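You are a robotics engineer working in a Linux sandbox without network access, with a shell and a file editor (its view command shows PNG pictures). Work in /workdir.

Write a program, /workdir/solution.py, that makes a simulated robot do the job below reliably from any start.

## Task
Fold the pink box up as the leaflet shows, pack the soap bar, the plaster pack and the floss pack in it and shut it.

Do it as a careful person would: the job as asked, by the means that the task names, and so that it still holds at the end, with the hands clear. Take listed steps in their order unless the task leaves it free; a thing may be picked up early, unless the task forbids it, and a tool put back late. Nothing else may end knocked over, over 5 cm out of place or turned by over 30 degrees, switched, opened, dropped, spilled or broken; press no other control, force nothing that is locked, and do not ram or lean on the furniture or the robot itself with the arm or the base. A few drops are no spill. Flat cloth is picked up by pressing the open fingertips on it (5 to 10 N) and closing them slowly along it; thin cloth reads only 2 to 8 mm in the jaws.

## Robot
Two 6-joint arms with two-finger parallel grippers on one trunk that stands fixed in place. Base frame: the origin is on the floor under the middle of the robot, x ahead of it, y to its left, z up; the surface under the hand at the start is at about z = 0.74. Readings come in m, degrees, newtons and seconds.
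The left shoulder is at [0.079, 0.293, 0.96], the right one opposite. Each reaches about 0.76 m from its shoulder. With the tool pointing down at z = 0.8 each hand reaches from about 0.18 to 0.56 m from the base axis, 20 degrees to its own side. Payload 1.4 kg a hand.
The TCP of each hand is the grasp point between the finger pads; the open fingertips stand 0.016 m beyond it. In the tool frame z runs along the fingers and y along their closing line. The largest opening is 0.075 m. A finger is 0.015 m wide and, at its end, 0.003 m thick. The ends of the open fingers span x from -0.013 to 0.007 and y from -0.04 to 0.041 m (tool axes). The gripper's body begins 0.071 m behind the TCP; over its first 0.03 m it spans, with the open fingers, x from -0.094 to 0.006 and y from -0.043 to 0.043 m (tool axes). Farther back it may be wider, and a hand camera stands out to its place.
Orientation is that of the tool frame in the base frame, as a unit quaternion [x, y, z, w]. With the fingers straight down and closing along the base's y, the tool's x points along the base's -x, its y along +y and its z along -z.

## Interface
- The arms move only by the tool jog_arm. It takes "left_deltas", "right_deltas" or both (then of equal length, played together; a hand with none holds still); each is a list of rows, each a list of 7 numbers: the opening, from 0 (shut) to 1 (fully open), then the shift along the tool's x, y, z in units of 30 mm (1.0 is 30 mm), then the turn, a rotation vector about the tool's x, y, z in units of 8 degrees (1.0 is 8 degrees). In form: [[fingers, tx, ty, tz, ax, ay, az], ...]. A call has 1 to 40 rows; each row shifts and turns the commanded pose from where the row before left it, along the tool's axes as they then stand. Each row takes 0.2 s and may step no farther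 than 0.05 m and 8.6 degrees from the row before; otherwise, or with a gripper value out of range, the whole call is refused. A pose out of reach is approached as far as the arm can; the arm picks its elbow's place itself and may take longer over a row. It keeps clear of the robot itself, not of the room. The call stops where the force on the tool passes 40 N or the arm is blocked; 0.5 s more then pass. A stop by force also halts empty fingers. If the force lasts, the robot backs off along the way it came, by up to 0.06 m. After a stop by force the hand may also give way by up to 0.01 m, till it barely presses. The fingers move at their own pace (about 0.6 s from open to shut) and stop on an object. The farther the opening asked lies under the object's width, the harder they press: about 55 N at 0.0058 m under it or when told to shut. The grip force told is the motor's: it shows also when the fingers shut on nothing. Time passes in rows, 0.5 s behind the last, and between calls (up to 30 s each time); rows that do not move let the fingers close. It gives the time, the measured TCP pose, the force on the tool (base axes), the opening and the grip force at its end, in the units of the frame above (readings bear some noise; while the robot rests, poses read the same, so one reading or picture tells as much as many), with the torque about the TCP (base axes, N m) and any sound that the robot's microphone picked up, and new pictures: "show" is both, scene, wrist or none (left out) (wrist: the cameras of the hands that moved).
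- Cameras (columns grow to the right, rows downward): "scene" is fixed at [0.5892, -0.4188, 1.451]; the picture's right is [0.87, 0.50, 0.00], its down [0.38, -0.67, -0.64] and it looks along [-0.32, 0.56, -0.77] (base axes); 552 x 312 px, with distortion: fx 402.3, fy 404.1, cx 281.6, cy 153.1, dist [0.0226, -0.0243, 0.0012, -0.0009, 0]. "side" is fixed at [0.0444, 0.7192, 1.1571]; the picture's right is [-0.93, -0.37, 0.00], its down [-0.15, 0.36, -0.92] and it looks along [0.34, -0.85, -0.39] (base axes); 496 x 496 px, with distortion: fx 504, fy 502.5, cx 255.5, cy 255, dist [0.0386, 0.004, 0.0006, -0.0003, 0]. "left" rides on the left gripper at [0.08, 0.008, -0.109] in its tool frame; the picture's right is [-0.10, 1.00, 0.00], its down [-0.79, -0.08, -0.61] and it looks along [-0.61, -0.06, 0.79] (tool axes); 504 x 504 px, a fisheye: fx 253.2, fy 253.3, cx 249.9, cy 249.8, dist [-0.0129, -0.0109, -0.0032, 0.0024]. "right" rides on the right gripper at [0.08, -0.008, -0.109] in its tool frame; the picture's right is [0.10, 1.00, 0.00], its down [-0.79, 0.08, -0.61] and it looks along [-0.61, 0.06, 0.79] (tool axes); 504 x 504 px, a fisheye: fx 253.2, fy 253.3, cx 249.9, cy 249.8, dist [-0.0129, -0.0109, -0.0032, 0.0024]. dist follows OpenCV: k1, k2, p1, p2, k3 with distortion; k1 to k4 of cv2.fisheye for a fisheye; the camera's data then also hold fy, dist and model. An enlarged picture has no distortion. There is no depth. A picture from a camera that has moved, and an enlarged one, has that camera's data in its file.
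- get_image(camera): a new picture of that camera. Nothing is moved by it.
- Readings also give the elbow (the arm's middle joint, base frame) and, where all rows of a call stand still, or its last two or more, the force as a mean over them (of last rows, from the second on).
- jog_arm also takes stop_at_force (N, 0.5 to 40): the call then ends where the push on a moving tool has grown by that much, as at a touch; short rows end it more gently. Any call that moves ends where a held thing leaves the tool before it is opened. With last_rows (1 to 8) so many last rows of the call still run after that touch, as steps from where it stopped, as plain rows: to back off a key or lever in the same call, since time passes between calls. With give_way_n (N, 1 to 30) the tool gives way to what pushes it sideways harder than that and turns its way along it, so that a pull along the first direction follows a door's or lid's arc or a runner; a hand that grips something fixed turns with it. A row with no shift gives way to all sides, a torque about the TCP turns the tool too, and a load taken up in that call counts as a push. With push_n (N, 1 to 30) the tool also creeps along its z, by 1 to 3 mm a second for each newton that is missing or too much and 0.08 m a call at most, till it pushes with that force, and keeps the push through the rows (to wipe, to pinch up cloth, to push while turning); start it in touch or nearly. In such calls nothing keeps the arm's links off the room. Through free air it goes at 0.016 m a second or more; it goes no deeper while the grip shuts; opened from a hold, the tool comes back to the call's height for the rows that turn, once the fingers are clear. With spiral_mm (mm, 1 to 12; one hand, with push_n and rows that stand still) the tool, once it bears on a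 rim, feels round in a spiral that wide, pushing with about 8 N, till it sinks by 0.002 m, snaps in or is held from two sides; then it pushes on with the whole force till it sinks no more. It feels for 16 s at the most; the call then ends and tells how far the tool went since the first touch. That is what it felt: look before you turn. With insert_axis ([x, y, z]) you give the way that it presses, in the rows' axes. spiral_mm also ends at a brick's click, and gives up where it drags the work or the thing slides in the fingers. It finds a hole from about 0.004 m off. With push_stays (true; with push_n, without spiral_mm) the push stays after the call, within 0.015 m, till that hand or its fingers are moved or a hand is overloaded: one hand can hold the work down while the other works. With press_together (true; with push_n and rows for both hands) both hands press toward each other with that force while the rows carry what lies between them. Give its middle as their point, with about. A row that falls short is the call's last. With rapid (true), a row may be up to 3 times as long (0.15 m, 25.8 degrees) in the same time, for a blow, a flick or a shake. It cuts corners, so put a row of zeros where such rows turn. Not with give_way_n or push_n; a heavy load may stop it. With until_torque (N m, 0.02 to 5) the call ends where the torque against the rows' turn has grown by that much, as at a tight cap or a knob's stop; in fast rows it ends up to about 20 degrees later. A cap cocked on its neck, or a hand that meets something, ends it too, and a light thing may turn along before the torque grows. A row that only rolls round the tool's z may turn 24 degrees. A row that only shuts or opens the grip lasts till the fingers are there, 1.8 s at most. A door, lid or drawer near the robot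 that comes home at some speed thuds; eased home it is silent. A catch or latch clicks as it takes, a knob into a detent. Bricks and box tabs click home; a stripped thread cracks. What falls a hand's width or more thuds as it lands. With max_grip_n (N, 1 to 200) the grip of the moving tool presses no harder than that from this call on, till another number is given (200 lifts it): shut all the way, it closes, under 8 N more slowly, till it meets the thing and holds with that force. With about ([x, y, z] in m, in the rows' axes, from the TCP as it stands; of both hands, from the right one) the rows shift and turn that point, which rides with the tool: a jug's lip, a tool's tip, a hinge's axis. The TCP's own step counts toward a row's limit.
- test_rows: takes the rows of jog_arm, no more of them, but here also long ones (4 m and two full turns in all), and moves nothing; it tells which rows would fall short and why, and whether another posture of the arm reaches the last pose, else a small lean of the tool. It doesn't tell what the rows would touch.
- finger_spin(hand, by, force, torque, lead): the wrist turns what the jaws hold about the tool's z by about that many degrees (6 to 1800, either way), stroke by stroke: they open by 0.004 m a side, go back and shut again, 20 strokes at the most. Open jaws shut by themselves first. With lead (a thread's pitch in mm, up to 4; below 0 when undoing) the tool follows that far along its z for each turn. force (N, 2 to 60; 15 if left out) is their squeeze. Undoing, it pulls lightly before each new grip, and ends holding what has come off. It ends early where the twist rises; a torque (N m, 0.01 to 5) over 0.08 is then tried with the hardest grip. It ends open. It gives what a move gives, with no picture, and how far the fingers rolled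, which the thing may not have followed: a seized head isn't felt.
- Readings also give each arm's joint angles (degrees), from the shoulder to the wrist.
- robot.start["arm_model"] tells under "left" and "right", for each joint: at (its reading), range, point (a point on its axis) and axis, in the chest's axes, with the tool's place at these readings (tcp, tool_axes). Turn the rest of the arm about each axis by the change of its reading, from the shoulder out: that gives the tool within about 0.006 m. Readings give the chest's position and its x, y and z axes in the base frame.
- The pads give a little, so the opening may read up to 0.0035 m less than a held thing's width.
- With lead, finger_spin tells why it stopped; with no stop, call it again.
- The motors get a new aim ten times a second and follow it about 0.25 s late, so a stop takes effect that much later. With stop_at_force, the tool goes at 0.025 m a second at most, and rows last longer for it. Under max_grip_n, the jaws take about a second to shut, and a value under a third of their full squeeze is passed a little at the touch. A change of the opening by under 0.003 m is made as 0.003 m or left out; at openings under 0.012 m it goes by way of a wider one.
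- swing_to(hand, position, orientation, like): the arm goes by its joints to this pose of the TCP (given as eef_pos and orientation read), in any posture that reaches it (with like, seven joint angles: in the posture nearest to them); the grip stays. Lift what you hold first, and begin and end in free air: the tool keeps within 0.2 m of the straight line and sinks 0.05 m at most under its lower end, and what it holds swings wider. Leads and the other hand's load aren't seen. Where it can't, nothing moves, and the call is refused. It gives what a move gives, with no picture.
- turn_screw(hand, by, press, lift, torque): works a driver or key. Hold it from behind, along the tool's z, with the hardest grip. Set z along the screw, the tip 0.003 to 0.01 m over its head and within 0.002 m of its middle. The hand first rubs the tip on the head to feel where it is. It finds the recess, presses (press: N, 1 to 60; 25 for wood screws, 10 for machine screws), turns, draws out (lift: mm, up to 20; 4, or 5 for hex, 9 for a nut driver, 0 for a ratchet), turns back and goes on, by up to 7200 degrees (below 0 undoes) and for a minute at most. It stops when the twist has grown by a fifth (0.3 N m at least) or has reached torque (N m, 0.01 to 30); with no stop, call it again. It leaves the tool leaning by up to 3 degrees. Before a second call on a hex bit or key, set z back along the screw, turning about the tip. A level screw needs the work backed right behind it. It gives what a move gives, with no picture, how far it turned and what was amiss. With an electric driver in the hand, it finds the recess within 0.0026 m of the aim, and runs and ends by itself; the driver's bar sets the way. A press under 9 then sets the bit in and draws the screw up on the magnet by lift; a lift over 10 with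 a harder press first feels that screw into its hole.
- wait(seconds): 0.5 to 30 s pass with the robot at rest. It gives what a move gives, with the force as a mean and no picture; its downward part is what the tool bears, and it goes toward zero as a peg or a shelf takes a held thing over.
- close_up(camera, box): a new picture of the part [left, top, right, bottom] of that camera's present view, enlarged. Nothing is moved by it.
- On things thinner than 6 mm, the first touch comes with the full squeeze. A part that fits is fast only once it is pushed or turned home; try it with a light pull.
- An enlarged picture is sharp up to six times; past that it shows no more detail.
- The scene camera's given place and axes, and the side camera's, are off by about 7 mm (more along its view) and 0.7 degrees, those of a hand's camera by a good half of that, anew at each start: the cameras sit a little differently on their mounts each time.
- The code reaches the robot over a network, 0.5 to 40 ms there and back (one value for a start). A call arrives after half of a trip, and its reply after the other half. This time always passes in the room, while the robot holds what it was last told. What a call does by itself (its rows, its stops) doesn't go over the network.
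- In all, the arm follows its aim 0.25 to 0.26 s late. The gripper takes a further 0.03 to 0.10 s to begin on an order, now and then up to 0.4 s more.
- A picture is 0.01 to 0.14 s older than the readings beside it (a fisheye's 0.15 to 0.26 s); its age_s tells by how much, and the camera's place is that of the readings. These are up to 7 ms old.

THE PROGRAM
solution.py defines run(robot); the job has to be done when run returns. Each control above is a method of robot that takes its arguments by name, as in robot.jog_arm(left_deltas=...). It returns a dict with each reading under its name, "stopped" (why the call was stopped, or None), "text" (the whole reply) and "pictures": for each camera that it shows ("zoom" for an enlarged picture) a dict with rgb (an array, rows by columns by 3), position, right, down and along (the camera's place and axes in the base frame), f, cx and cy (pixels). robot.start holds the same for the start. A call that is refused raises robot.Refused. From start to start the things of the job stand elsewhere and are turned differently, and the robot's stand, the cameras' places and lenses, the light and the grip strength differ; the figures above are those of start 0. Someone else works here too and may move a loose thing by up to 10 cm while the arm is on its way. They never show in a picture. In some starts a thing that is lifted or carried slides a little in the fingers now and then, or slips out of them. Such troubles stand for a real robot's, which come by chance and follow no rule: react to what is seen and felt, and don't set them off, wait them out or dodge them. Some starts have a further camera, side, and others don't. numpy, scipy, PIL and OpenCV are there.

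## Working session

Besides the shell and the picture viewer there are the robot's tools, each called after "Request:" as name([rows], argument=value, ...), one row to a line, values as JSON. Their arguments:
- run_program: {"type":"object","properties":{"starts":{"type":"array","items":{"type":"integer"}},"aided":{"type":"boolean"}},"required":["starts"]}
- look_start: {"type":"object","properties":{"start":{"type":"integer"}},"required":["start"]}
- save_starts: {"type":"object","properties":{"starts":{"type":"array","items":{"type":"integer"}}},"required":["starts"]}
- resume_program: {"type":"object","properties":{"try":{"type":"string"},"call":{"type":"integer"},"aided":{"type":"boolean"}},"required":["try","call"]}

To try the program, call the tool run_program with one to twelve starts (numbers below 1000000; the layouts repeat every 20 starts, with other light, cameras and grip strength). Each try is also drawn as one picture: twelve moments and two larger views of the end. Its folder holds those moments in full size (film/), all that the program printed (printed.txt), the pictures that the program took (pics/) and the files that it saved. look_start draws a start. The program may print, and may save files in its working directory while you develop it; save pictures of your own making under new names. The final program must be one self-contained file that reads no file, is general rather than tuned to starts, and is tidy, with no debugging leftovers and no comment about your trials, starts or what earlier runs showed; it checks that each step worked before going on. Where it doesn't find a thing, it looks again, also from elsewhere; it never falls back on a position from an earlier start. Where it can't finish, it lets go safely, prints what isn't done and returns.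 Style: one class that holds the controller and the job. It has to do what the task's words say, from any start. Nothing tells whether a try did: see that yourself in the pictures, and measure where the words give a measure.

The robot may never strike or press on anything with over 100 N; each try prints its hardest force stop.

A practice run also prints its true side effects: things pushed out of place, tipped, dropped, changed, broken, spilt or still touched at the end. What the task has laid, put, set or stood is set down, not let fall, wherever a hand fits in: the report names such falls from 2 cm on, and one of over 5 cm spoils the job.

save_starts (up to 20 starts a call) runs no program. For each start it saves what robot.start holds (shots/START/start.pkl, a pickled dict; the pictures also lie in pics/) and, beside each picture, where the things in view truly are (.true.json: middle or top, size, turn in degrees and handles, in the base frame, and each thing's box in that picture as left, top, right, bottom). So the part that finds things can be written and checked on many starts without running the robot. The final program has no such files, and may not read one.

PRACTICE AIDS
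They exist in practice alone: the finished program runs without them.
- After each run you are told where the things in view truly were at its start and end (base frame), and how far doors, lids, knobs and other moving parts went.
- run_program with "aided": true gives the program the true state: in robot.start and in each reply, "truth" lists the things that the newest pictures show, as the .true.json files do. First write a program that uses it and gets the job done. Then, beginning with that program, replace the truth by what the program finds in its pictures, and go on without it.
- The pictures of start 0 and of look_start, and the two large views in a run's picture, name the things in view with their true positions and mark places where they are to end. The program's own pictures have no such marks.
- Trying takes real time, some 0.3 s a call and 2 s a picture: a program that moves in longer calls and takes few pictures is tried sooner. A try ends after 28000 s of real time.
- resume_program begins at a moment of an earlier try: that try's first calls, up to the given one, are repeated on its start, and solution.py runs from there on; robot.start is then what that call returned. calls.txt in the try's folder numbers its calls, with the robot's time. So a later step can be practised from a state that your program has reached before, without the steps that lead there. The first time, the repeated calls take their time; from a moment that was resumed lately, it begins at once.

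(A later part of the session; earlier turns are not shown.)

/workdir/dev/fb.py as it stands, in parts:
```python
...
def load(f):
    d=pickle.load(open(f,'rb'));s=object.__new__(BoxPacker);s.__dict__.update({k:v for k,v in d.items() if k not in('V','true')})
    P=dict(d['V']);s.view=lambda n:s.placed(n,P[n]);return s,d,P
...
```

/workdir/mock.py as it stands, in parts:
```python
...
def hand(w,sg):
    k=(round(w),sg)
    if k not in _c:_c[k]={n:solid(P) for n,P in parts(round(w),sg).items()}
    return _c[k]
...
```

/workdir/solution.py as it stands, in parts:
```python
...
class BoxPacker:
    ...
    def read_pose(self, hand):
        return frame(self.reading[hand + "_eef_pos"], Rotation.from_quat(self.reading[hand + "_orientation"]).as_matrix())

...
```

View /workdir/pics/m.png

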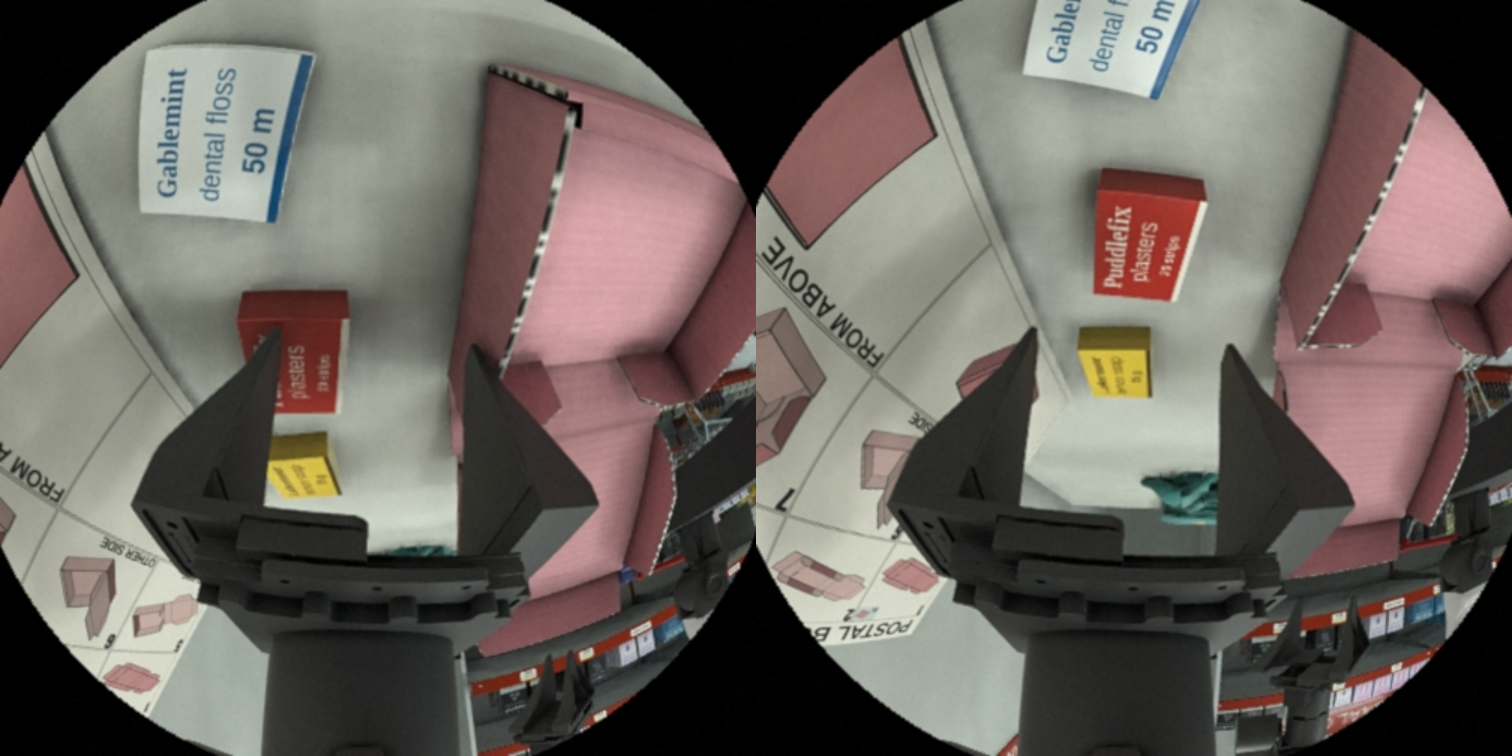

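```bash
cd /workdir && cat > /tmp/el.py <<'E'
import pickle,glob,sys,re
sys.path.insert(0,'/workdir')
from solution import *
np.set_printoptions(precision=1,suppress=True,linewidth=220)
rows=[]
for run in sorted(sum([glob.glob('runs/%s_*'%a) for a in sys.argv[1:]],[])):
    txt={int(m[1]):(m[2],m[3],m[4]) for m in re.finditer(r'look #(\d+) \w+ (\w+): m(\[.*?\]).*hand(\[.*\])',open(run+'/printed.txt').read())}
    for n,t in txt.items():
        f='%s/look_%03d.pkl'%(run,n)
        try:d=pickle.load(open(f,'rb'))
        except Exception:continue
        s=object.__new__(BoxPacker);s.__dict__.update(d);h=d['name']
        mv=np.linalg.norm(np.array(d['picture']['position'])-(s.read_pose(h)@s.mount[h])[:3,3])*1000
        rows.append((np.degrees(s.joints[h][2]),mv,run[5:],n,*t))
rows.sort()
for r in rows:
    if r[0]<38 or r[1]>0.6:print('%.0f mv%.1f'%r[:2],*r[2:])
print(len(rows))
E
python3 /tmp/el.py 077 068 067
```

```text
18 mv1.0 077_start60 849 grasp [71, 21] [0.3 0.4 0.5]
20 mv1.2 077_start60 908 grasp [75, 19] [-0.4  0.3  0.5]
21 mv0.8 077_start60 830 grasp [62, 23] [0.2 0.6 0.7]
22 mv0.8 077_start78 730 grasp [255, 160] [0. 0. 0.]
23 mv0.8 077_start60 811 grasp [68, 23] [-0.4  0.3  0.7]
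24 mv1.1 067_start24 36 calibrate [8] [ 0.9 -1.  -1.4]
24 mv0.9 077_start60 872 grasp [21] [1.9 1.4 1.2]
25 mv0.8 077_start64 36 calibrate [4] [ 1.2 -1.5 -1.3]
26 mv0.7 077_start60 890 grasp [13] [1.2 0.7 0.2]
27 mv0.7 077_start78 749 grasp [61, 174] [-2.3 -0.7 -0.1]
28 mv0.2 068_start53 1029 grasp [25] [0. 0. 0.]
28 mv1.3 077_start77 862 grasp [7] [-1.6 -0.6 -1.4]
29 mv0.7 077_start60 725 grasp [10] [2.1 2.7 2.8]
29 mv0.4 077_start64 11 calibrate [0] [ 1.9  6.5 -3.2]
30 mv0.6 068_start53 17 calibrate [123, 123] [ 1.2  2.2 -2.4]
31 mv1.5 077_start77 1001 grasp [5] [ 0.2 -0.4  0.1]
31 mv1.0 077_start77 1249 grasp [5] [0.2 0.7 1.3]
32 mv1.1 077_start77 1236 grasp [5] [0.5 0.6 1.6]
32 mv0.3 068_start51 796 bring_within_reach [3] [0. 0. 0.]
32 mv1.2 077_start77 1134 grasp [6] [0.1 0.4 0.7]
32 mv1.2 077_start77 1212 grasp [5] [0.6 0.2 1.2]
32 mv0.9 077_start73 17 calibrate [68, 68] [ 1.5  2.3 -2.6]
33 mv0.5 077_start76 799 grasp [3] [-0.6  1.2 -0.2]
33 mv1.2 077_start77 1161 grasp [7] [ 0.6 -0.9  0.2]
33 mv0.8 077_start77 1200 grasp [6] [0.6 0.6 1.4]
33 mv0.9 077_start77 1123 grasp [5] [0.7 0.5 1.1]
33 mv1.0 077_start77 1225 grasp [6] [1.1 0.7 1.8]
33 mv0.5 068_start53 11 calibrate [0] [ 2.2 -9.4  3.3]
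33 mv1.3 077_start77 1098 grasp [6] [0.4 0.2 0.8]
33 mv0.8 077_start77 1041 grasp [5] [ 0.9 -0.2  0.4]
34 mv1.1 077_start77 1111 grasp [6] [0.3 0.6 1. ]
34 mv0.5 067_start24 11 calibrate [1] [-0.7  5.7  1.8]
34 mv1.3 077_start77 1272 grasp [6] [1.  0.2 1.5]
34 mv1.2 077_start77 1062 grasp [5] [0.4 0.1 0.8]
34 mv1.1 077_start77 988 grasp [5] [ 0.  -0.   0.2]
34 mv0.9 077_start77 1075 grasp [6] [0.6 0.3 0.7]
34 mv0.9 077_start77 1085 grasp [5] [0.9 0.2 1.2]
34 mv0.9 077_start77 1187 grasp [6] [1.3 0.3 1.8]
34 mv1.1 077_start60 739 grasp [7] [-0.4 -2.2 -2.5]
34 mv0.6 077_start77 1260 grasp [5] [0.6 0.5 1.4]
34 mv1.1 077_start77 1174 grasp [6] [1.1 0.  1. ]
35 mv0.2 077_start75 769 grasp [24] [-0.1 -0.7  0.1]
35 mv0.2 068_start53 956 bring_within_reach [5] [-1.9  0.6 -1.5]
35 mv1.0 077_start77 978 grasp [5] [0.3 0.2 0.5]
35 mv1.2 077_start77 966 grasp [6] [-0.   0.5 -0.1]
35 mv0.6 077_start60 757 grasp [3] [3.8 0.6 2.2]
35 mv0.8 077_start77 1052 grasp [6] [ 0.5 -0.2  0.8]
35 mv0.9 077_start77 930 grasp [6] [-0.1  0.5  0.4]
35 mv0.5 077_start60 775 grasp [4] [ 2.  -0.4  2.2]
35 mv0.4 077_start60 793 grasp [3] [1.8 0.2 1.2]
36 mv1.1 077_start77 1030 grasp [5] [ 0.8 -0.6  0.5]
36 mv1.1 077_start77 954 grasp [5] [ 0.4 -0.2  0.3]
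37 mv0.9 077_start77 894 grasp [6] [0.7 0.5 0.7]
37 mv1.2 077_start77 852 grasp [5] [-0.8  0.1 -1.2]
37 mv0.3 068_start53 1006 grasp [1] [0. 0. 0.]
37 mv0.5 077_start74 757 grasp [4] [ 1.1 -1.5  1.7]
37 mv0.5 067_start38 59 pinch_lift [4] [-0.9  0.9  0.7]
37 mv1.2 077_start77 907 grasp [5] [0.1 0.3 0.1]
37 mv0.9 077_start77 918 grasp [6] [0.4 0.  0.4]
37 mv0.9 077_start77 943 grasp [5] [ 0.1  0.1 -0.1]
37 mv0.4 077_start69 647 bring_within_reach [13] [-0.3 -0.5  0.2]
38 mv1.0 077_start77 816 grasp [6] [-0.1 -0.2 -0.3]
38 mv1.1 068_start53 343 pinch_lift [4] [ 0.3 -0.1 -0.2]
38 mv0.8 077_start76 59 pinch_lift [4] [1.2 1.1 1.2]
38 mv0.7 068_start51 893 grasp [3] [0.7 1.1 1.9]
38 mv1.2 077_start77 839 grasp [6] [-0.4  0.3 -0.5]
38 mv0.9 077_start64 758 grasp [9] [ 0.  -0.3 -0.1]
38 mv0.7 068_start50 797 grasp [0] [-0.5  1.  -0.6]
38 mv0.8 077_start77 828 grasp [6] [-0.3  0.2 -0.4]
39 mv0.6 077_start69 719 grasp [47, 65] [-0.3  0.9 -0.9]
39 mv1.1 077_start77 865 grasp [6] [-0.2  0.4 -0.3]
39 mv1.1 077_start77 792 grasp [6] [-0.7  0.1 -0.8]
39 mv0.7 077_start73 11 calibrate [0] [ 6.9 -6.6  3.4]
39 mv0.7 067_start36 59 pinch_lift [4] [0.6 0.6 1.4]
39 mv1.1 068_start59 59 pinch_lift [3] [-0.1  1.   1.2]
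39 mv0.7 068_start51 799 bring_within_reach [5] [0. 0. 0.]
40 mv0.7 068_start51 11 calibrate [0] [-0.7 -5.6 -2.3]
40 mv1.3 077_start77 805 grasp [6] [-0.5  0.4 -0.5]
40 mv1.1 077_start77 780 grasp [6] [-1.2  0.4 -0.8]
41 mv0.7 068_start51 841 grasp [676, 260] [0. 0. 0.]
41 mv1.1 067_start26 97 pinch_lift [2] [ 0.1  0.2 -0.3]
42 mv0.7 068_start51 225 pinch_lift [5] [ 0.4 -0.2  0. ]
42 mv1.0 067_start36 78 pinch_lift [11] [ 0.8 -0.3  0.3]
43 mv1.1 067_start26 77 pinch_lift [2] [0.6 0.1 0.4]
43 mv0.6 068_start53 14 calibrate [37] [ 2.3 -0.1  0.4]
43 mv0.8 077_start79 59 pinch_lift [25] [-1.2  1.3  0.7]
43 mv0.7 068_start53 326 pinch_lift [3] [-0.   0.5  0.4]
44 mv1.2 068_start59 127 grip_wall [9] [ 0.1 -0.4 -0.5]
44 mv0.7 067_start38 127 grip_wall [4] [ 0.8 -2.1  0.2]
44 mv0.7 077_start64 27 calibrate [4] [1.6 7.8 3.8]
44 mv1.1 067_start26 59 pinch_lift [2] [0.3 1.2 2.1]
45 mv0.9 068_start53 400 pinch_lift [4] [0.2 0.2 0.2]
45 mv0.7 077_start69 737 grasp [15] [-0.2  1.   1.3]
45 mv1.1 077_start79 78 pinch_lift [3] [-0.6 -0.3  0.3]
45 mv0.7 068_start53 309 pinch_lift [4] [ 0.1 -0.2 -0.2]
45 mv0.9 077_start78 78 pinch_lift [4] [-0.3 -0.8 -0.2]
45 mv0.7 077_start75 455 grip_wall [3] [-0.1 -1.3 -0.8]
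46 mv0.8 068_start53 360 pinch_lift [4] [ 0.2 -0.   0.5]
46 mv1.3 068_start59 78 pinch_lift [3] [-0.  -0.5  0.4]
46 mv0.7 077_start64 684 bring_within_reach [1] [ 0.1 -0.5 -1.2]
46 mv1.4 067_start35 444 grip_wall [6] [-0.5 -0.4 -0.7]
46 mv0.8 077_start73 20 calibrate [28] [0.5 0.4 1.5]
46 mv1.2 068_start47 124 pinch_lift [4] [ 0.2  0.3 -0.1]
47 mv1.0 067_start35 156 pinch_lift [3] [ 0.5  0.4 -0.5]
47 mv0.8 077_start64 670 bring_within_reach [17] [-1.  -0.8 -0.7]
47 mv0.7 077_start75 177 pinch_lift [4] [ 0.9  0.5 -0.2]
48 mv0.9 067_start24 27 calibrate [4] [1.5 9.3 0.8]
48 mv1.0 077_start64 172 pinch_lift [4] [ 0.2  0.  -0.2]
48 mv0.8 077_start65 676 grasp [4] [0.5 1.3 1. ]
48 mv0.8 068_start57 481 pinch_lift [4] [-0.2 -0.1  0. ]
48 mv0.9 077_start78 59 pinch_lift [4] [-0.8  0.8  0.8]
48 mv1.0 067_start24 175 pinch_lift [4] [ 0.4  0.5 -0.1]
48 mv0.7 068_start51 27 calibrate [6] [-3.1 -6.  -2.3]
49 mv0.9 067_start25 202 pinch_lift [4] [-0.3  0.9 -0.1]
49 mv0.6 077_start79 148 grip_wall [11] [ 0.3 -0.6 -0.2]
49 mv1.2 068_start57 498 pinch_lift [3] [0.2 0.1 0.1]
49 mv0.6 077_start75 748 grasp [0] [0.4 0.3 0.5]
49 mv0.8 068_start53 292 pinch_lift [4] [-0.3  0.1 -0.3]
50 mv0.8 077_start75 198 pinch_lift [4] [1.1 0.  0.1]
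50 mv0.7 068_start47 842 grasp [314, 323] [0. 0. 0.]
50 mv1.5 067_start35 137 pinch_lift [3] [0.2 0.6 0. ]
50 mv0.9 077_start64 241 make_room [3] [-0.4 -0.1 -0.9]
50 mv0.9 068_start47 143 pinch_lift [4] [0.4 0.3 0.2]
50 mv0.8 068_start57 464 pinch_lift [4] [ 0.   0.2 -0. ]
51 mv0.7 067_start28 169 pinch_lift [4] [ 0.7  0.6 -0.1]
51 mv0.6 068_start42 17 calibrate [0] [ 3.6  1.7 -2.1]
51 mv1.1 068_start57 413 pinch_lift [3] [0.1 0.4 0.3]
52 mv0.7 068_start57 348 pinch_lift [4] [-0.   0.1 -0.2]
52 mv1.0 068_start47 107 pinch_lift [4] [0.3 0.5 0.1]
52 mv1.1 068_start50 96 pinch_lift [4] [ 0.1 -0.1 -0.3]
52 mv0.7 068_start57 332 pinch_lift [4] [-0.   0.2 -0.1]
52 mv0.7 077_start73 48 look_down [0] [ 0.5 -1.  -0.8]
52 mv0.8 077_start75 160 pinch_lift [4] [1.2 1.2 0.5]
52 mv1.1 077_start64 227 make_room [4] [-1.  -0.7 -0. ]
52 mv0.7 068_start51 174 pinch_lift [5] [-1.1  0.6 -0.7]
52 mv1.2 067_start34 297 grip_wall [7] [ 0.4 -1.7  1. ]
52 mv0.7 068_start42 842 grasp [10] [-0.4  0.3 -0.8]
52 mv0.6 077_start72 206 grip_wall [0] [-0.6  0.5  1.4]
52 mv0.6 068_start57 298 pinch_lift [4] [ 0.3  0.3 -0.2]
52 mv0.6 068_start51 492 grip_wall [2] [-0.3 -0.3 -0. ]
53 mv1.0 068_start57 430 pinch_lift [4] [ 0.2 -0.1  0.1]
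53 mv1.2 068_start59 749 grasp [0] [-0.2  1.4 -0. ]
53 mv0.7 068_start57 315 pinch_lift [4] [0.1 0.  0.1]
53 mv1.1 077_start79 730 grasp [2] [-0.2 -0.1 -0.7]
53 mv0.7 077_start69 182 pinch_lift [4] [ 0.7 -0.1  0.2]
53 mv0.8 068_start57 380 pinch_lift [3] [-0.1 -0.2  0. ]
53 mv0.7 068_start57 364 pinch_lift [4] [0.2 0.3 0. ]
53 mv0.7 068_start43 821 grasp [4] [-0.5 -0.2 -0.8]
54 mv1.3 067_start35 298 make_room [3] [ 0.2 -0.1 -0. ]
54 mv1.0 068_start50 77 pinch_lift [4] [-0.1  0.1 -0. ]
54 mv0.8 068_start53 652 grip_wall [0] [-0.4 -1.3 -0.3]
54 mv0.8 067_start24 234 make_room [4] [-1.  -0.6  0.3]
54 mv0.7 068_start47 180 pinch_lift [4] [-0.1  0.5 -0.1]
54 mv1.0 068_start47 91 pinch_lift [4] [0.4 0.6 0.3]
54 mv0.9 067_start26 271 grip_wall [4] [0.3 0.1 1.6]
54 mv0.8 068_start57 146 pinch_lift [13] [-0.1 -0.1 -0. ]
54 mv0.7 068_start57 265 pinch_lift [4] [-0.2  0.5  0.2]
55 mv0.7 068_start57 48 look_down [2] [-0.1 -0.1 -0.6]
55 mv0.6 077_start65 696 grasp [49, 293] [-1.2  1.1 -1.6]
55 mv0.8 067_start24 313 make_room [7] [ 0.2  0.  -0.2]
55 mv0.9 067_start25 185 pinch_lift [4] [-0.1  0.3  0.3]
55 mv0.8 068_start53 275 pinch_lift [4] [-0.7  0.5 -0.1]
55 mv1.1 077_start64 231 grip_wall [4] [-0.6  0.   0. ]
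56 mv0.9 068_start50 59 pinch_lift [4] [ 0.2  1.1 -0. ]
56 mv0.6 067_start29 177 pinch_lift [4] [ 0.4  0.2 -0. ]
56 mv0.7 067_start28 150 pinch_lift [4] [ 0.1  1.3 -0.3]
56 mv0.7 077_start69 654 bring_within_reach [3] [0.5 0.9 0.3]
56 mv1.0 077_start69 163 pinch_lift [4] [-0.7  0.5 -0.5]
56 mv0.7 068_start53 466 grip_wall [29] [ 0.3 -0.5  0.9]
56 mv0.8 068_start57 248 pinch_lift [4] [ 0.1 -0.1 -0. ]
56 mv0.9 068_start57 232 pinch_lift [4] [ 0.  -0.2  0. ]
57 mv0.8 068_start57 129 pinch_lift [13] [-0.3 -0.2  0. ]
57 mv0.6 077_start64 20 calibrate [12] [-0.6 -0.1  1.3]
57 mv0.8 067_start36 96 start_fold [3] [-0.2  0.1 -0.2]
57 mv0.9 068_start53 762 pinch_lift [1] [0.3 0.1 0.2]
57 mv0.9 077_start64 661 bring_within_reach [0] [0. 0. 0.]
57 mv0.8 077_start79 262 grip_wall [4] [-0.2  0.2  0.8]
57 mv0.6 077_start76 78 start_fold [3] [0.5 0.5 0.3]
57 mv0.8 068_start57 215 pinch_lift [4] [ 0.   0.4 -0.1]
58 mv0.8 077_start74 150 make_room [5] [ 0.3 -0.4  0.6]
58 mv0.7 077_start76 110 overfold [2] [ 0.3 -0.   0.1]
58 mv1.3 067_start35 286 grip_wall [7] [0.4 0.5 0.2]
58 mv0.7 068_start53 923 bring_within_reach [0] [0. 0. 0.]
58 mv1.5 067_start35 689 make_room [2] [-0.6 -0.4 -0.5]
58 mv1.1 067_start24 684 make_room [1] [-0.1  0.3  2.1]
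59 mv0.8 067_start36 75 start_fold [4] [-0.1  0.4  0.1]
59 mv0.8 068_start47 76 pinch_lift [4] [-0.   0.6  0. ]
59 mv0.7 068_start57 198 pinch_lift [4] [ 0.2 -0.2  0. ]
59 mv0.8 077_start75 699 make_room [2] [-0.4 -0.4 -0.6]
59 mv0.7 077_start69 11 calibrate [0] [-4.6  6.2 -5.3]
59 mv0.7 068_start41 352 grip_wall [11] [0.  0.6 0.4]
59 mv1.0 067_start38 137 make_room [4] [-0.1 -0.   0.3]
59 mv0.7 067_start36 145 make_room [1] [-0.7  0.3  0.8]
60 mv0.7 068_start50 468 grip_wall [0] [-2.  -1.3 -1.5]
60 mv1.0 067_start24 303 grip_wall [6] [ 0.2 -0.3  0. ]
60 mv1.0 067_start35 216 make_room [7] [-0.9 -0.4  0.4]
60 mv0.7 068_start57 112 pinch_lift [15] [0.3 0.1 0.1]
60 mv1.1 067_start25 93 pinch_lift [5] [0.4 0.2 0.4]
60 mv1.1 068_start47 59 pinch_lift [4] [0.7 0.3 1.5]
60 mv0.9 068_start47 253 grip_wall [6] [ 0.7 -1.7  1.1]
60 mv0.7 068_start59 48 look_down [2] [-0.2 -0.4 -2.5]
61 mv0.9 068_start50 125 overfold [3] [-0.2 -0.2  0.1]
61 mv1.0 068_start57 95 pinch_lift [4] [0.3 0.2 0.2]
61 mv0.7 067_start35 436 lock_front [5] [ 0.4 -0.3 -1. ]
61 mv1.3 077_start74 221 grip_wall [5] [-1.  -2.  -0.8]
61 mv0.8 068_start51 870 make_room [1] [ 0.6  0.4 -0.3]
61 mv0.9 077_start78 135 make_room [6] [-0.5 -0.3  0.9]
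61 mv0.6 068_start51 584 pinch_lift [0] [0.7 0.1 0.4]
61 mv1.1 077_start75 257 make_room [7] [-1.2 -0.7  0.4]
61 mv0.7 077_start79 175 make_room [9] [-0.2 -0.3  0.9]
62 mv1.0 067_start32 240 grip_wall [5] [ 0.2 -0.2  0.5]
62 mv0.8 077_start60 167 make_room [6] [-0.6 -0.5  1.1]
62 mv1.1 067_start26 172 grip_wall [5] [ 0.3 -1.   2.4]
62 mv0.9 067_start25 150 pinch_lift [4] [0.3 0.3 0.1]
62 mv1.0 068_start40 170 make_room [5] [-0.7 -0.3  0.9]
62 mv1.1 077_start64 246 grip_wall [2] [ 0.8 -0.3  0.9]
62 mv0.9 067_start25 74 pinch_lift [5] [0.3 0.6 0.3]
62 mv0.6 077_start65 76 pinch_lift [4] [0.4 0.5 0.5]
62 mv0.9 068_start50 115 start_fold [2] [ 0.3 -0.2 -0.3]
62 mv1.3 067_start25 113 pinch_lift [5] [ 0.5  0.3 -0. ]
62 mv0.9 068_start47 375 grip_wall [5] [ 0.8 -0.1 -0. ]
62 mv0.6 077_start60 753 look_down [1] [ 0.8 -0.5 -1.2]
63 mv1.4 067_start26 126 overfold [3] [-0.3  0.2  0.7]
63 mv1.0 068_start47 265 make_room [6] [-0.1 -0.1  0.1]
63 mv0.9 077_start72 287 grip_wall [7] [ 0.2 -0.5 -0.1]
63 mv0.8 077_start79 160 make_room [8] [-0.8 -0.6  1.2]
63 mv0.8 077_start64 424 grip_wall [4] [-0.6  1.  -0.5]
63 mv0.7 077_start78 454 grip_wall [16] [-0.7 -1.  -1.5]
63 mv0.8 067_start36 383 grip_wall [2] [-1.   0.9 -1.4]
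63 mv1.0 067_start24 430 grip_wall [0] [-0.7  0.4 -0.7]
63 mv1.1 077_start77 78 pinch_lift [4] [0.2 0.5 0.3]
63 mv1.3 067_start26 116 start_fold [1] [-0.5 -0.  -0.3]
63 mv0.9 068_start42 295 make_room [6] [-1.2 -1.3 -0.3]
63 mv0.7 068_start43 97 pinch_lift [4] [ 0.   0.1 -0.2]
63 mv0.7 077_start65 170 make_room [5] [-0.3  0.1  0.3]
63 mv0.9 068_start57 78 pinch_lift [4] [ 0.4  0.3 -0. ]
63 mv1.3 067_start26 94 start_fold [1] [-0.2 -0.2 -0.2]
63 mv1.2 068_start59 153 make_room [6] [0.1 0.  0.8]
63 mv0.7 077_start78 776 grasp [0] [1.1 0.6 0.7]
63 mv0.7 067_start24 502 pinch_lift [0] [1.1 1.  0.6]
64 mv1.3 067_start25 131 pinch_lift [5] [ 0.6 -0.4  0.1]
64 mv0.9 077_start77 396 grip_wall [9] [ 0.  -1.3 -0.2]
64 mv0.8 068_start57 59 pinch_lift [4] [0.7 1.4 0.9]
64 mv1.1 077_start72 297 make_room [10] [ 0.1  0.1 -0. ]
64 mv0.8 067_start26 184 make_room [9] [0.4 0.3 0.4]
64 mv0.8 077_start64 217 grip_wall [4] [ 2.2 -0.3  0.5]
64 mv1.0 068_start59 139 make_room [7] [-0.9 -0.6  0.8]
64 mv1.0 067_start25 59 pinch_lift [5] [0.6 1.  0.4]
64 mv0.9 068_start51 30 calibrate [2] [1.1 1.9 0.4]
64 mv0.9 077_start76 507 grip_wall [0] [-0.2  0.4  0. ]
65 mv0.9 077_start69 405 grip_wall [9] [-0.7  1.  -0.6]
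65 mv0.7 068_start42 20 calibrate [10] [1.7 1.5 0.7]
65 mv0.6 068_start43 130 pinch_lift [4] [ 0.2 -0.2 -0.2]
65 mv0.9 067_start26 74 start_fold [1] [-0.   0.2 -0. ]
65 mv1.0 077_start72 137 make_room [9] [ 0.3 -0.1 -0. ]
65 mv1.3 067_start34 207 make_room [7] [-1.  -0.7 -0.4]
65 mv0.6 077_start69 663 bring_within_reach [24] [0. 0. 0.]
65 mv0.6 068_start42 860 grasp [2] [-0.4  0.2  0.8]
65 mv0.7 067_start24 521 pinch_lift [0] [0.6 0.5 0.2]
65 mv0.9 067_start32 168 make_room [5] [ 0.  -0.1  1. ]
65 mv1.2 068_start50 93 start_fold [2] [ 0.2 -0.3  0.1]
66 mv0.7 068_start43 146 pinch_lift [3] [ 0.2 -0.4  0. ]
66 mv1.0 077_start77 59 pinch_lift [5] [0.7 1.4 0.4]
66 mv1.1 067_start34 308 make_room [7] [-0.7 -0.5 -0.8]
66 mv1.0 067_start24 239 grip_wall [2] [-0.  -0.1  0. ]
66 mv1.1 067_start32 251 make_room [5] [-0.4 -0.2  0.2]
66 mv0.9 077_start64 30 calibrate [1] [0.2 2.1 0.5]
67 mv0.7 077_start79 164 grip_wall [9] [-1.  -0.6  0.4]
67 mv1.1 068_start59 453 grip_wall [11] [-1.1 -0.9 -1.1]
67 mv0.9 067_start24 30 calibrate [1] [-0.   2.   0.4]
67 mv0.8 077_start60 460 grip_wall [9] [-0.4  0.5 -0.9]
67 mv1.1 068_start59 143 grip_wall [6] [-1.  -0.2 -0.2]
67 mv0.6 077_start72 429 grip_wall [11] [-1.1  1.2 -1. ]
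67 mv0.9 068_start42 557 grip_wall [2] [-1.3 -0.7 -1.8]
< truncated lines 275-1042 >
...[ 0. -0.  0.]
125 mv0.8 077_start79 636 pinch_lift [12] [-0.4 -0.2 -0.2]
125 mv1.2 077_start74 136 fold_sides [2] [ 0.2 -0.   0.1]
125 mv1.0 068_start59 176 pinch_lift [5] [-0.1  0.4  0.2]
125 mv1.2 077_start75 117 start_fold [1] [-0.1 -0.1  0.2]
125 mv0.6 067_start24 669 fold_lid [32] [-0.   0.1  0. ]
125 mv0.9 068_start47 306 pinch_lift [5] [-0.2  0.2 -0.1]
125 mv0.8 077_start72 443 pinch_lift [0] [ 1.7 -1.9  1.1]
125 mv0.7 067_start29 327 start_fold [14] [ 0.4  0.3 -0.2]
125 mv1.1 068_start59 195 pinch_lift [5] [ 0.2 -0.1  0.2]
125 mv1.1 067_start32 191 pinch_lift [4] [-0.2 -0.1 -0.3]
125 mv0.9 067_start32 101 press_on [43, 43] [ 0.5 -0.3 -0.2]
125 mv1.0 067_start26 225 pinch_lift [4] [-0.3  0.2  0. ]
125 mv0.7 067_start24 283 fold_ear [0] [ 0.1 -0.  -0. ]
125 mv1.0 077_start69 96 start_fold [1] [ 0.1 -0.4  0. ]
125 mv0.9 067_start35 73 start_fold [9] [ 0.3 -0.  -0.1]
125 mv0.6 067_start36 295 start_fold [9] [ 0.7  0.3 -0.1]
125 mv1.3 067_start34 193 fold_sides [2] [ 0. -0.  0.]
125 mv1.3 068_start59 157 pinch_lift [6] [-1.2 -0.  -0.5]
126 mv1.0 067_start34 36 calibrate [5] [-0.2  0.4  0.3]
126 mv0.6 067_start29 841 shut [9] [0.1 0.  0.1]
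126 mv1.0 068_start53 107 start_fold [3] [ 0.6  0.1 -0.3]
126 mv1.2 067_start32 172 pinch_lift [4] [-1.2  0.8 -0.3]
126 mv0.7 077_start77 14 calibrate [8] [-1.   0.7 -0.6]
126 mv0.7 067_start24 460 start_fold [44, 44] [-0.5 -1.1  0.1]
126 mv1.2 077_start75 75 start_fold [7] [ 0.2 -0.1 -0.1]
126 mv0.7 067_start24 479 start_fold [45, 45] [-0.   0.2  0.1]
126 mv0.9 077_start74 36 calibrate [6] [-0.1  0.4  0.2]
126 mv0.6 068_start53 965 grip_wall [40, 40] [-0.3 -2.6  1. ]
126 mv0.7 067_start28 755 hold_ridge [13] [ 0.1 -0.3  1.2]
126 mv0.6 068_start41 14 calibrate [0] [-0.2  0.1  0.1]
126 mv1.2 067_start35 94 start_fold [1] [-0.2 -0.4  0.2]
127 mv0.8 077_start79 216 pinch_lift [5] [ 0.2 -0.3  0. ]
127 mv1.2 068_start47 287 pinch_lift [5] [0.4 0.4 0.2]
127 mv0.9 077_start69 756 hold_ridge [13] [ 0.9 -0.3  1.3]
127 mv0.6 077_start72 318 start_fold [6] [0.9 0.9 0.1]
127 mv0.6 077_start76 390 start_fold [8] [-0.1  0.2 -0.3]
127 mv1.2 067_start35 282 fold_ear [0] [0. 0. 0.]
127 mv0.8 077_start79 816 hold_ridge [10] [ 0.8 -0.2  1.7]
128 mv0.7 068_start42 465 grip_wall [1] [ 0.1  0.1 -0.1]
128 mv0.9 077_start77 277 start_fold [26] [-1.5 -0.4 -0.4]
128 mv1.1 067_start24 299 fold_ear [9] [-0.   0.   0.1]
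128 mv0.7 067_start36 319 grip_wall [6] [-0.1  0.6 -0.5]
128 mv0.9 077_start75 321 fold_ear [1] [0. 0. 0.]
128 mv0.7 077_start64 734 grip_wall [43, 47] [-1.6 -2.5  0.5]
128 mv0.9 067_start26 188 pinch_lift [4] [-0.4  1.1 -0.2]
128 mv1.1 067_start26 206 pinch_lift [4] [ 0.2  0.  -0.1]
128 mv0.7 077_start79 198 pinch_lift [5] [0.1 0.5 0.2]
129 mv0.6 077_start78 99 press_on [35] [ 0.8 -0.4  0.5]
129 mv0.9 077_start79 852 shut [9] [0.2 0.  0.1]
129 mv0.6 067_start29 330 grip_wall [7] [-0.4  0.4 -0.3]
129 mv0.7 067_start24 731 grip_wall [31] [-2.2 -1.5  0.2]
129 mv0.6 068_start53 257 fold_sides [1] [ 0.  -0.   0.1]
129 mv0.7 067_start29 271 fold_ear [4] [ 0. -0.  0.]
129 mv0.7 068_start53 122 start_fold [6] [ 0.   0.2 -0. ]
129 mv0.6 067_start28 561 pinch_lift [0] [-0.1 -0.2 -0.3]
129 mv1.1 077_start77 261 start_fold [17] [-0.2 -0.3 -0.1]
129 mv0.8 067_start36 261 fold_ear [7] [ 0.1 -0.   0. ]
130 mv0.8 068_start41 446 start_fold [11] [ 0.4 -0.4 -0.3]
130 mv0.6 068_start42 406 fold_ear [2] [ 0. -0.  0.]
130 mv1.0 068_start59 236 fold_sides [1] [ 0.  0. -0.]
130 mv0.9 068_start53 137 start_fold [3] [ 0.8 -0.1  0.2]
130 mv0.7 068_start43 915 shut [9] [0.1 0.  0.1]
130 mv1.0 077_start65 136 press_on [1] [ 0.5  0.2 -0.2]
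130 mv0.6 067_start29 590 pinch_lift [1] [ 0.   0.6 -0.2]
130 mv0.8 077_start77 427 start_fold [9] [0.6 0.6 0.1]
130 mv0.8 077_start79 14 calibrate [4] [ 0.4 -0.3 -0.4]
130 mv0.8 068_start40 416 grip_wall [5] [ 0.   0.8 -0.5]
130 mv0.6 077_start65 587 pinch_lift [16] [ 0.3 -0.4 -0.1]
130 mv0.7 077_start69 275 fold_ear [2] [ 0.  0. -0.]
131 mv0.7 067_start28 327 grip_wall [0] [-0.3  0.8 -0.6]
131 mv0.8 077_start65 287 fold_ear [0] [ 0. -0. -0.]
131 mv0.7 067_start34 419 grip_wall [0] [-0.2 -0.  -0.1]
131 mv1.0 067_start26 267 fold_sides [2] [ 0.   0.  -0.1]
131 mv0.7 068_start42 730 pinch_lift [1] [-0.4  0.5 -0. ]
131 mv0.8 068_start41 323 start_fold [18] [-0.2 -0.4  0.1]
132 mv0.9 077_start75 127 overfold [1] [-0.1 -0.2 -0.2]
132 mv0.7 068_start41 944 shut [6] [ 0.2 -0.   0.2]
132 mv0.7 067_start26 242 start_fold [2] [-0.2  0.1 -0. ]
132 mv0.7 077_start72 267 fold_ear [16] [ 0. -0.  0.]
132 mv0.7 068_start53 155 start_fold [3] [ 0.2 -0.  -0.1]
132 mv0.6 068_start59 844 shut [7] [ 0.1 -0.1  0. ]
132 mv0.7 077_start78 335 fold_ear [10] [0. 0. 0.]
132 mv1.0 077_start77 287 overfold [6] [0.4 0.3 0.3]
132 mv1.1 077_start73 59 pinch_lift [1] [0.9 0.3 0.6]
132 mv0.7 068_start59 362 grip_wall [40] [-0.5  0.3 -0.1]
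132 mv1.0 068_start50 347 fold_ear [0] [ 0.  0. -0.]
132 mv0.7 068_start41 470 grip_wall [0] [-0.4 -0.3 -0. ]
132 mv0.7 077_start77 377 fold_ear [70, 70] [ 0.1  0.  -0. ]
132 mv0.7 077_start77 450 grip_wall [57, 57] [ 0.7  1.  -0.3]
132 mv1.4 077_start77 220 start_fold [1] [ 0.1 -0.1 -0.1]
132 mv0.8 077_start69 129 overfold [2] [-0.2 -0.3  0.1]
133 mv1.0 077_start77 238 start_fold [15] [-0.6  0.   0.2]
133 mv0.7 067_start36 165 start_fold [3] [ 0.6 -0.2 -0.1]
133 mv0.9 077_start73 98 pinch_lift [1] [-0.1  0.8  0.1]
133 mv1.2 067_start32 30 calibrate [1] [-1.1 -0.7  0.2]
133 mv0.8 077_start79 258 fold_sides [1] [ 0.1  0.  -0. ]
133 mv0.8 077_start60 234 fold_sides [2] [ 0.  0. -0.]
133 mv1.3 067_start34 268 start_fold [1] [-0.2 -0.6 -0.4]
133 mv0.9 068_start50 259 start_fold [1] [-0.5  0.1 -0.1]
133 mv0.8 077_start74 282 fold_ear [2] [ 0. -0.  0.]
133 mv0.8 077_start74 816 hold_ridge [11] [ 1.  -0.   1.4]
133 mv1.1 067_start32 386 grip_wall [16] [-0.1  0.5 -0.3]
133 mv0.7 068_start43 210 press_on [42, 42] [1.6 0.3 0. ]
133 mv0.9 077_start78 190 start_fold [58, 1] [-0.4 -0.1 -0.4]
134 mv0.7 067_start36 187 start_fold [2] [-0.4 -0.1 -0.2]
134 mv0.6 067_start36 598 start_fold [14] [0.6 0.6 0.3]
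134 mv0.8 068_start47 371 fold_sides [1] [ 0.  0. -0.]
134 mv0.8 077_start72 201 fold_sides [1] [ 0.   0.  -0.1]
134 mv1.6 067_start35 104 overfold [20] [-0.  -0.3 -0. ]
134 mv0.6 068_start50 191 start_fold [1] [-0.  -0.1 -0.1]
134 mv0.8 077_start72 759 hold_ridge [22] [0.9 0.6 1.8]
134 mv1.1 068_start47 346 start_fold [1] [0.  0.5 0.3]
134 mv0.8 068_start50 206 start_fold [2] [ 0.2 -0.3 -0.2]
134 mv0.7 077_start77 668 pinch_lift [5] [ 0.2 -0.6 -0. ]
134 mv1.0 077_start72 30 calibrate [2] [1.5 0.3 0.7]
134 mv0.6 068_start50 238 start_fold [1] [-0.3 -0.2 -0.1]
134 mv1.2 068_start41 411 fold_ear [1] [0. 0. 0.]
134 mv0.7 077_start78 625 start_fold [23] [-0.2  0.1 -0.3]
134 mv0.7 068_start50 221 start_fold [1] [-0.1 -0.1 -0.2]
134 mv0.8 068_start50 173 start_fold [1] [ 0.5 -0.2  0. ]
134 mv0.6 068_start43 443 grip_wall [8] [-0.7  0.5 -0.3]
134 mv0.9 067_start38 177 start_fold [4] [-0.6  0.2 -0.1]
134 mv1.2 067_start34 247 start_fold [1] [-0.3 -0.6 -0.2]
134 mv1.3 067_start34 293 fold_sides [17] [ 0.   0.  -0.1]
134 mv0.6 077_start78 270 fold_sides [1] [ 0.   0.  -0.1]
134 mv1.0 077_start72 157 start_fold [0] [-0.6 -0.1 -0.3]
134 mv1.0 077_start79 233 start_fold [1] [-0.9  0.  -0.1]
134 mv1.0 068_start59 213 start_fold [1] [-2.1 -0.6 -0.4]
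134 mv1.2 067_start34 33 calibrate [6] [-0.7 -3.9 -0.8]
134 mv1.3 077_start73 76 pinch_lift [2] [-0.2 -0.1  0.2]
134 mv0.8 068_start42 30 calibrate [1] [-0.7  0.4  0.5]
134 mv1.0 077_start72 178 start_fold [1] [-0.4 -0.4  0. ]
134 mv0.9 067_start32 304 fold_ear [0] [ 0.1  0.  -0. ]
134 mv1.1 077_start74 33 calibrate [6] [-0.8 -3.8 -0.8]
134 mv0.7 077_start60 188 start_fold [4] [ 0.1 -0.   0.1]
134 mv0.7 077_start74 192 start_fold [1] [-0.8 -0.5 -0.5]
134 mv0.6 077_start65 238 fold_sides [1] [ 0.   0.  -0.1]
134 mv0.7 077_start78 245 start_fold [4] [-0.5 -0.1  0. ]
134 mv0.7 068_start43 296 start_fold [1] [-1.3  0.1  0.1]
135 mv0.8 068_start40 190 start_fold [4] [ 0.1 -0.3 -0.2]
135 mv0.9 077_start60 209 start_fold [1] [-0.9 -0.4  0.1]
135 mv0.7 077_start60 325 fold_ear [6] [0.  0.1 0.1]
135 mv0.7 067_start28 434 start_fold [1] [-0.3 -0.7 -0.1]
135 mv1.1 068_start59 192 start_fold [3] [-0.8 -0.1 -0.4]
135 mv0.8 077_start69 291 fold_ear [2] [0. 0. 0.]
135 mv0.8 068_start42 334 start_fold [1] [-0.2 -0.7 -0.6]
135 mv0.8 068_start53 499 grip_wall [22] [-0.2  0.6 -0.2]
135 mv0.7 077_start74 642 fold_lid [31] [ 0.1 -0.  -0.1]
135 mv0.8 077_start74 616 start_fold [3] [-0.2  0.1 -0.3]
135 mv1.1 077_start78 153 start_fold [7] [-0.2 -0.4 -0.4]
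135 mv0.8 068_start59 808 hold_ridge [9] [2.4 0.4 1.6]
135 mv0.6 068_start43 276 start_fold [1] [-0.5 -0.2 -0.1]
135 mv0.8 068_start40 210 start_fold [1] [-1.  -0.4 -0.1]
135 mv0.7 068_start42 422 fold_ear [1] [0.  0.  0.1]
135 mv0.7 068_start53 232 start_fold [8] [-0.4  0.1  0.1]
135 mv0.9 077_start74 595 start_fold [3] [-0.8  0.1 -0.6]
135 mv1.1 077_start74 217 fold_sides [1] [ 0.1  0.  -0.1]
135 mv0.9 067_start36 622 fold_lid [48, 48] [0.  0.1 0. ]
135 mv0.8 068_start47 451 fold_ear [3] [0.1 0.  0. ]
136 mv1.1 067_start32 188 start_fold [1] [-0.7 -0.4 -0.4]
136 mv0.8 068_start59 173 start_fold [3] [-1.1 -0.4 -0.5]
136 mv1.0 067_start32 211 start_fold [1] [-0.7 -0.4 -0.3]
136 mv0.8 068_start53 211 start_fold [6] [-0.1 -0.1  0.1]
136 mv1.1 077_start77 392 fold_ear [10] [ 0.1 -0.  -0.1]
136 mv0.9 067_start38 202 fold_sides [1] [ 0.   0.  -0.1]
136 mv0.8 077_start65 584 start_fold [22] [-0.  -0.1 -0.3]
136 mv1.0 077_start72 283 fold_ear [0] [0.1 0.  0. ]
136 mv1.0 077_start74 171 start_fold [1] [-0.7 -0.9 -0.5]
136 mv1.1 068_start41 908 hold_ridge [13] [1.2 0.3 1.1]
136 mv0.7 067_start32 736 grip_wall [58, 61] [-1.3 -2.1 -0.1]
136 mv1.3 067_start32 236 fold_sides [1] [ 0.  0. -0.]
136 mv1.1 068_start41 726 start_fold [26] [-0.2 -0.4 -0.5]
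136 mv1.0 067_start26 222 start_fold [1] [-1.2 -0.4 -0.1]
136 mv0.6 067_start28 576 start_fold [2] [-0.6  0.  -0.6]
136 mv1.1 067_start34 227 start_fold [1] [-0.9 -1.3 -0.6]
137 mv0.9 068_start53 95 pinch_lift [1] [-0.3 -0.1 -0. ]
137 mv1.1 067_start32 320 fold_ear [1] [0.1 0.  0. ]
137 mv0.7 077_start79 213 start_fold [2] [-0.6  0.2  0.2]
137 mv0.7 067_start36 669 grip_wall [39] [-0.9 -1.1  0.8]
137 mv0.7 068_start41 710 pinch_lift [23] [ 0.5  0.9 -0. ]
137 mv0.8 068_start47 284 start_fold [2] [0.8 0.6 0.4]
137 mv0.8 068_start41 281 start_fold [1] [-0.7  0.2 -0.3]
137 mv0.9 067_start26 203 start_fold [1] [-0.4 -0.2 -0.2]
137 mv1.2 068_start59 319 fold_ear [6] [0. 0. 0.]
137 mv0.7 067_start32 654 start_fold [15] [-0.4 -0.1 -0.3]
137 mv0.7 068_start47 303 start_fold [1] [-0.3  0.4  0.3]
137 mv0.7 068_start42 357 fold_sides [1] [ 0.1 -0.  -0.1]
137 mv0.7 077_start79 195 start_fold [3] [-0.9 -0.2 -0.3]
137 mv0.7 077_start65 652 grip_wall [31] [-1.3 -1.8  0.2]
138 mv1.2 067_start34 375 fold_ear [1] [0.1 0.  0. ]
138 mv1.1 068_start41 729 pinch_lift [25] [-0.1  0.2 -0.1]
138 mv0.9 067_start26 349 fold_ear [6] [-0.   0.1  0.1]
138 mv1.0 077_start74 30 calibrate [0] [-0.1  0.3  0.4]
138 mv1.0 068_start41 426 fold_ear [25] [-0.1 -0.1  0.1]
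138 mv0.7 068_start59 723 grip_wall [57, 58] [-0.4 -1.5  0.4]
138 mv0.6 077_start74 449 start_fold [1] [ 0.  -0.7  0.2]
138 mv0.7 077_start69 592 start_fold [1] [-0.4  0.4 -0.5]
138 mv1.2 068_start41 746 pinch_lift [24] [-0.1 -0.2 -0.1]
138 mv1.2 067_start34 30 calibrate [1] [-0.8 -0.3  0. ]
138 mv0.6 077_start77 155 press_on [80, 80] [ 0.8 -0.1  0.3]
138 mv0.7 067_start24 287 grip_wall [5] [ 0.1  0.4 -0.3]
138 mv1.0 068_start41 743 start_fold [24] [ 0.2 -0.3 -0.2]
138 mv0.9 067_start32 699 fold_lid [38] [-0. -0. -0.]
139 mv0.9 068_start41 797 fold_lid [82, 82] [-0.   0.1  0. ]
139 mv1.3 068_start41 764 start_fold [21] [-0.1 -0.5 -0.2]
139 mv1.2 077_start74 298 fold_ear [1] [0.  0.  0.1]
139 mv0.7 067_start32 818 hold_ridge [12] [0.8 0.4 1.9]
139 mv1.2 068_start59 221 overfold [9] [-0.   0.1 -0. ]
140 mv0.9 068_start53 110 pinch_lift [5] [0.3 0.1 0.1]
140 mv0.8 077_start65 628 fold_lid [48, 48] [-0.  -0.1 -0.1]
140 mv0.7 077_start74 666 grip_wall [33] [-1.3 -2.3  0.4]
140 mv0.9 068_start53 125 pinch_lift [4] [-0.3  0.2 -0.2]
140 mv1.0 067_start26 252 overfold [8] [0.4 0.  0.1]
141 mv0.6 068_start47 14 calibrate [1] [-1.1  0.4 -0.6]
141 mv0.9 068_start41 218 press_on [0] [ 0.3 -0.4 -0.3]
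141 mv0.8 068_start42 815 grip_wall [32] [-1.5 -1.9  0.2]
141 mv0.8 077_start72 678 grip_wall [60, 63] [-1.4 -2.1  0.2]
141 mv0.9 068_start53 140 pinch_lift [1] [ 0.5 -0.3  0.2]
141 mv1.2 077_start72 186 overfold [12] [-0.2  0.1  0.1]
141 mv0.9 077_start79 329 grip_wall [4] [-0.6  0.2 -0.5]
142 mv1.0 077_start60 219 overfold [9] [-0.2 -0.2  0.3]
142 mv1.0 068_start47 356 overfold [8] [ 0.  -0.1  0.2]
142 mv0.7 068_start53 174 pinch_lift [2] [ 0.   0.2 -0. ]
142 mv0.7 067_start29 275 grip_wall [10] [-0.7  0.7 -0.9]
142 mv0.6 068_start50 336 grip_wall [15] [ 0.1  0.3 -0.3]
142 mv0.6 077_start79 706 grip_wall [65, 65] [-0.2 -1.4  0.3]
142 mv0.8 077_start64 280 grip_wall [1] [0.  0.4 0. ]
142 mv1.1 077_start74 202 overfold [4] [ 0.  -0.3 -0.1]
142 mv0.6 077_start65 291 grip_wall [0] [-0.6  0.4 -0.3]
143 mv1.1 067_start34 278 overfold [3] [ 0.3 -0.2 -0.1]
143 mv0.8 068_start50 269 overfold [2] [0.1 0.4 0.2]
143 mv0.6 067_start34 836 put_in [5] [ 0.3 -0.5 -0. ]
143 mv0.6 068_start47 819 grip_wall [57, 59] [-1.3 -1.8  0.4]
144 mv0.9 067_start36 197 overfold [6] [-0.1 -0.2 -0. ]
144 mv1.0 067_start24 271 grip_wall [4] [0.1 0.4 0.1]
144 mv1.2 067_start35 253 grip_wall [1] [-0.  -0.  -0.5]
144 mv1.0 068_start41 415 grip_wall [0] [-0.  -0.5 -0.3]
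144 mv0.9 068_start53 214 pinch_lift [7] [-0.3 -0.4  0.1]
144 mv1.1 067_start38 187 overfold [10] [0.5 0.2 0.2]
144 mv1.2 067_start32 221 overfold [10] [ 0.1 -0.2  0.2]
144 mv0.8 068_start51 360 grip_wall [2] [1.  0.3 0.4]
145 mv0.7 067_start32 308 grip_wall [27] [-0.3 -0.1 -0.1]
145 mv1.3 077_start75 294 grip_wall [1] [0.6 0.3 0.3]
146 mv0.7 077_start77 714 overfold [52, 314] [-0.1  0.4 -0. ]
146 mv0.6 068_start53 483 grip_wall [6] [0.6 0.5 0.3]
148 mv0.8 077_start65 276 grip_wall [1] [0.6 0.3 0.3]
148 mv1.0 068_start40 291 grip_wall [1] [0.4 0.  0.1]
148 mv0.7 067_start32 683 overfold [35] [-0.3 -0.1 -0. ]
149 mv0.7 068_start50 321 grip_wall [1] [-0.3  0.2 -0.1]
150 mv0.6 077_start65 612 overfold [36] [-0.2 -0.1  0.1]
150 mv0.7 077_start69 262 grip_wall [8] [-0.2 -0.2 -0.3]
150 mv0.8 067_start38 240 grip_wall [2] [-0.2 -0.2 -0.1]
150 mv1.0 067_start36 249 grip_wall [18] [-0.1 -0.1 -0.1]
151 mv0.7 077_start60 296 grip_wall [1] [-0.1 -0.5 -0.2]
151 mv0.7 068_start47 423 grip_wall [1] [0.2 0.4 0.1]
152 mv1.0 077_start72 255 grip_wall [1] [0.5 0.3 0.3]
152 mv1.0 067_start32 292 grip_wall [1] [ 0.2 -0.3 -0.2]
153 mv1.3 067_start34 347 grip_wall [1] [-0.  -0.5 -0.2]
153 mv0.8 077_start77 366 grip_wall [1] [-0.1 -0.3 -0.1]
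154 mv0.7 068_start43 371 grip_wall [2] [-0.2  0.2  0.2]
154 mv0.9 068_start59 291 grip_wall [2] [-0.4  0.1 -0. ]
154 mv1.0 067_start26 321 grip_wall [1] [-0.1 -0.2 -0.2]
154 mv1.5 077_start74 268 grip_wall [1] [ 0.2 -0.1  0.1]
2943
```

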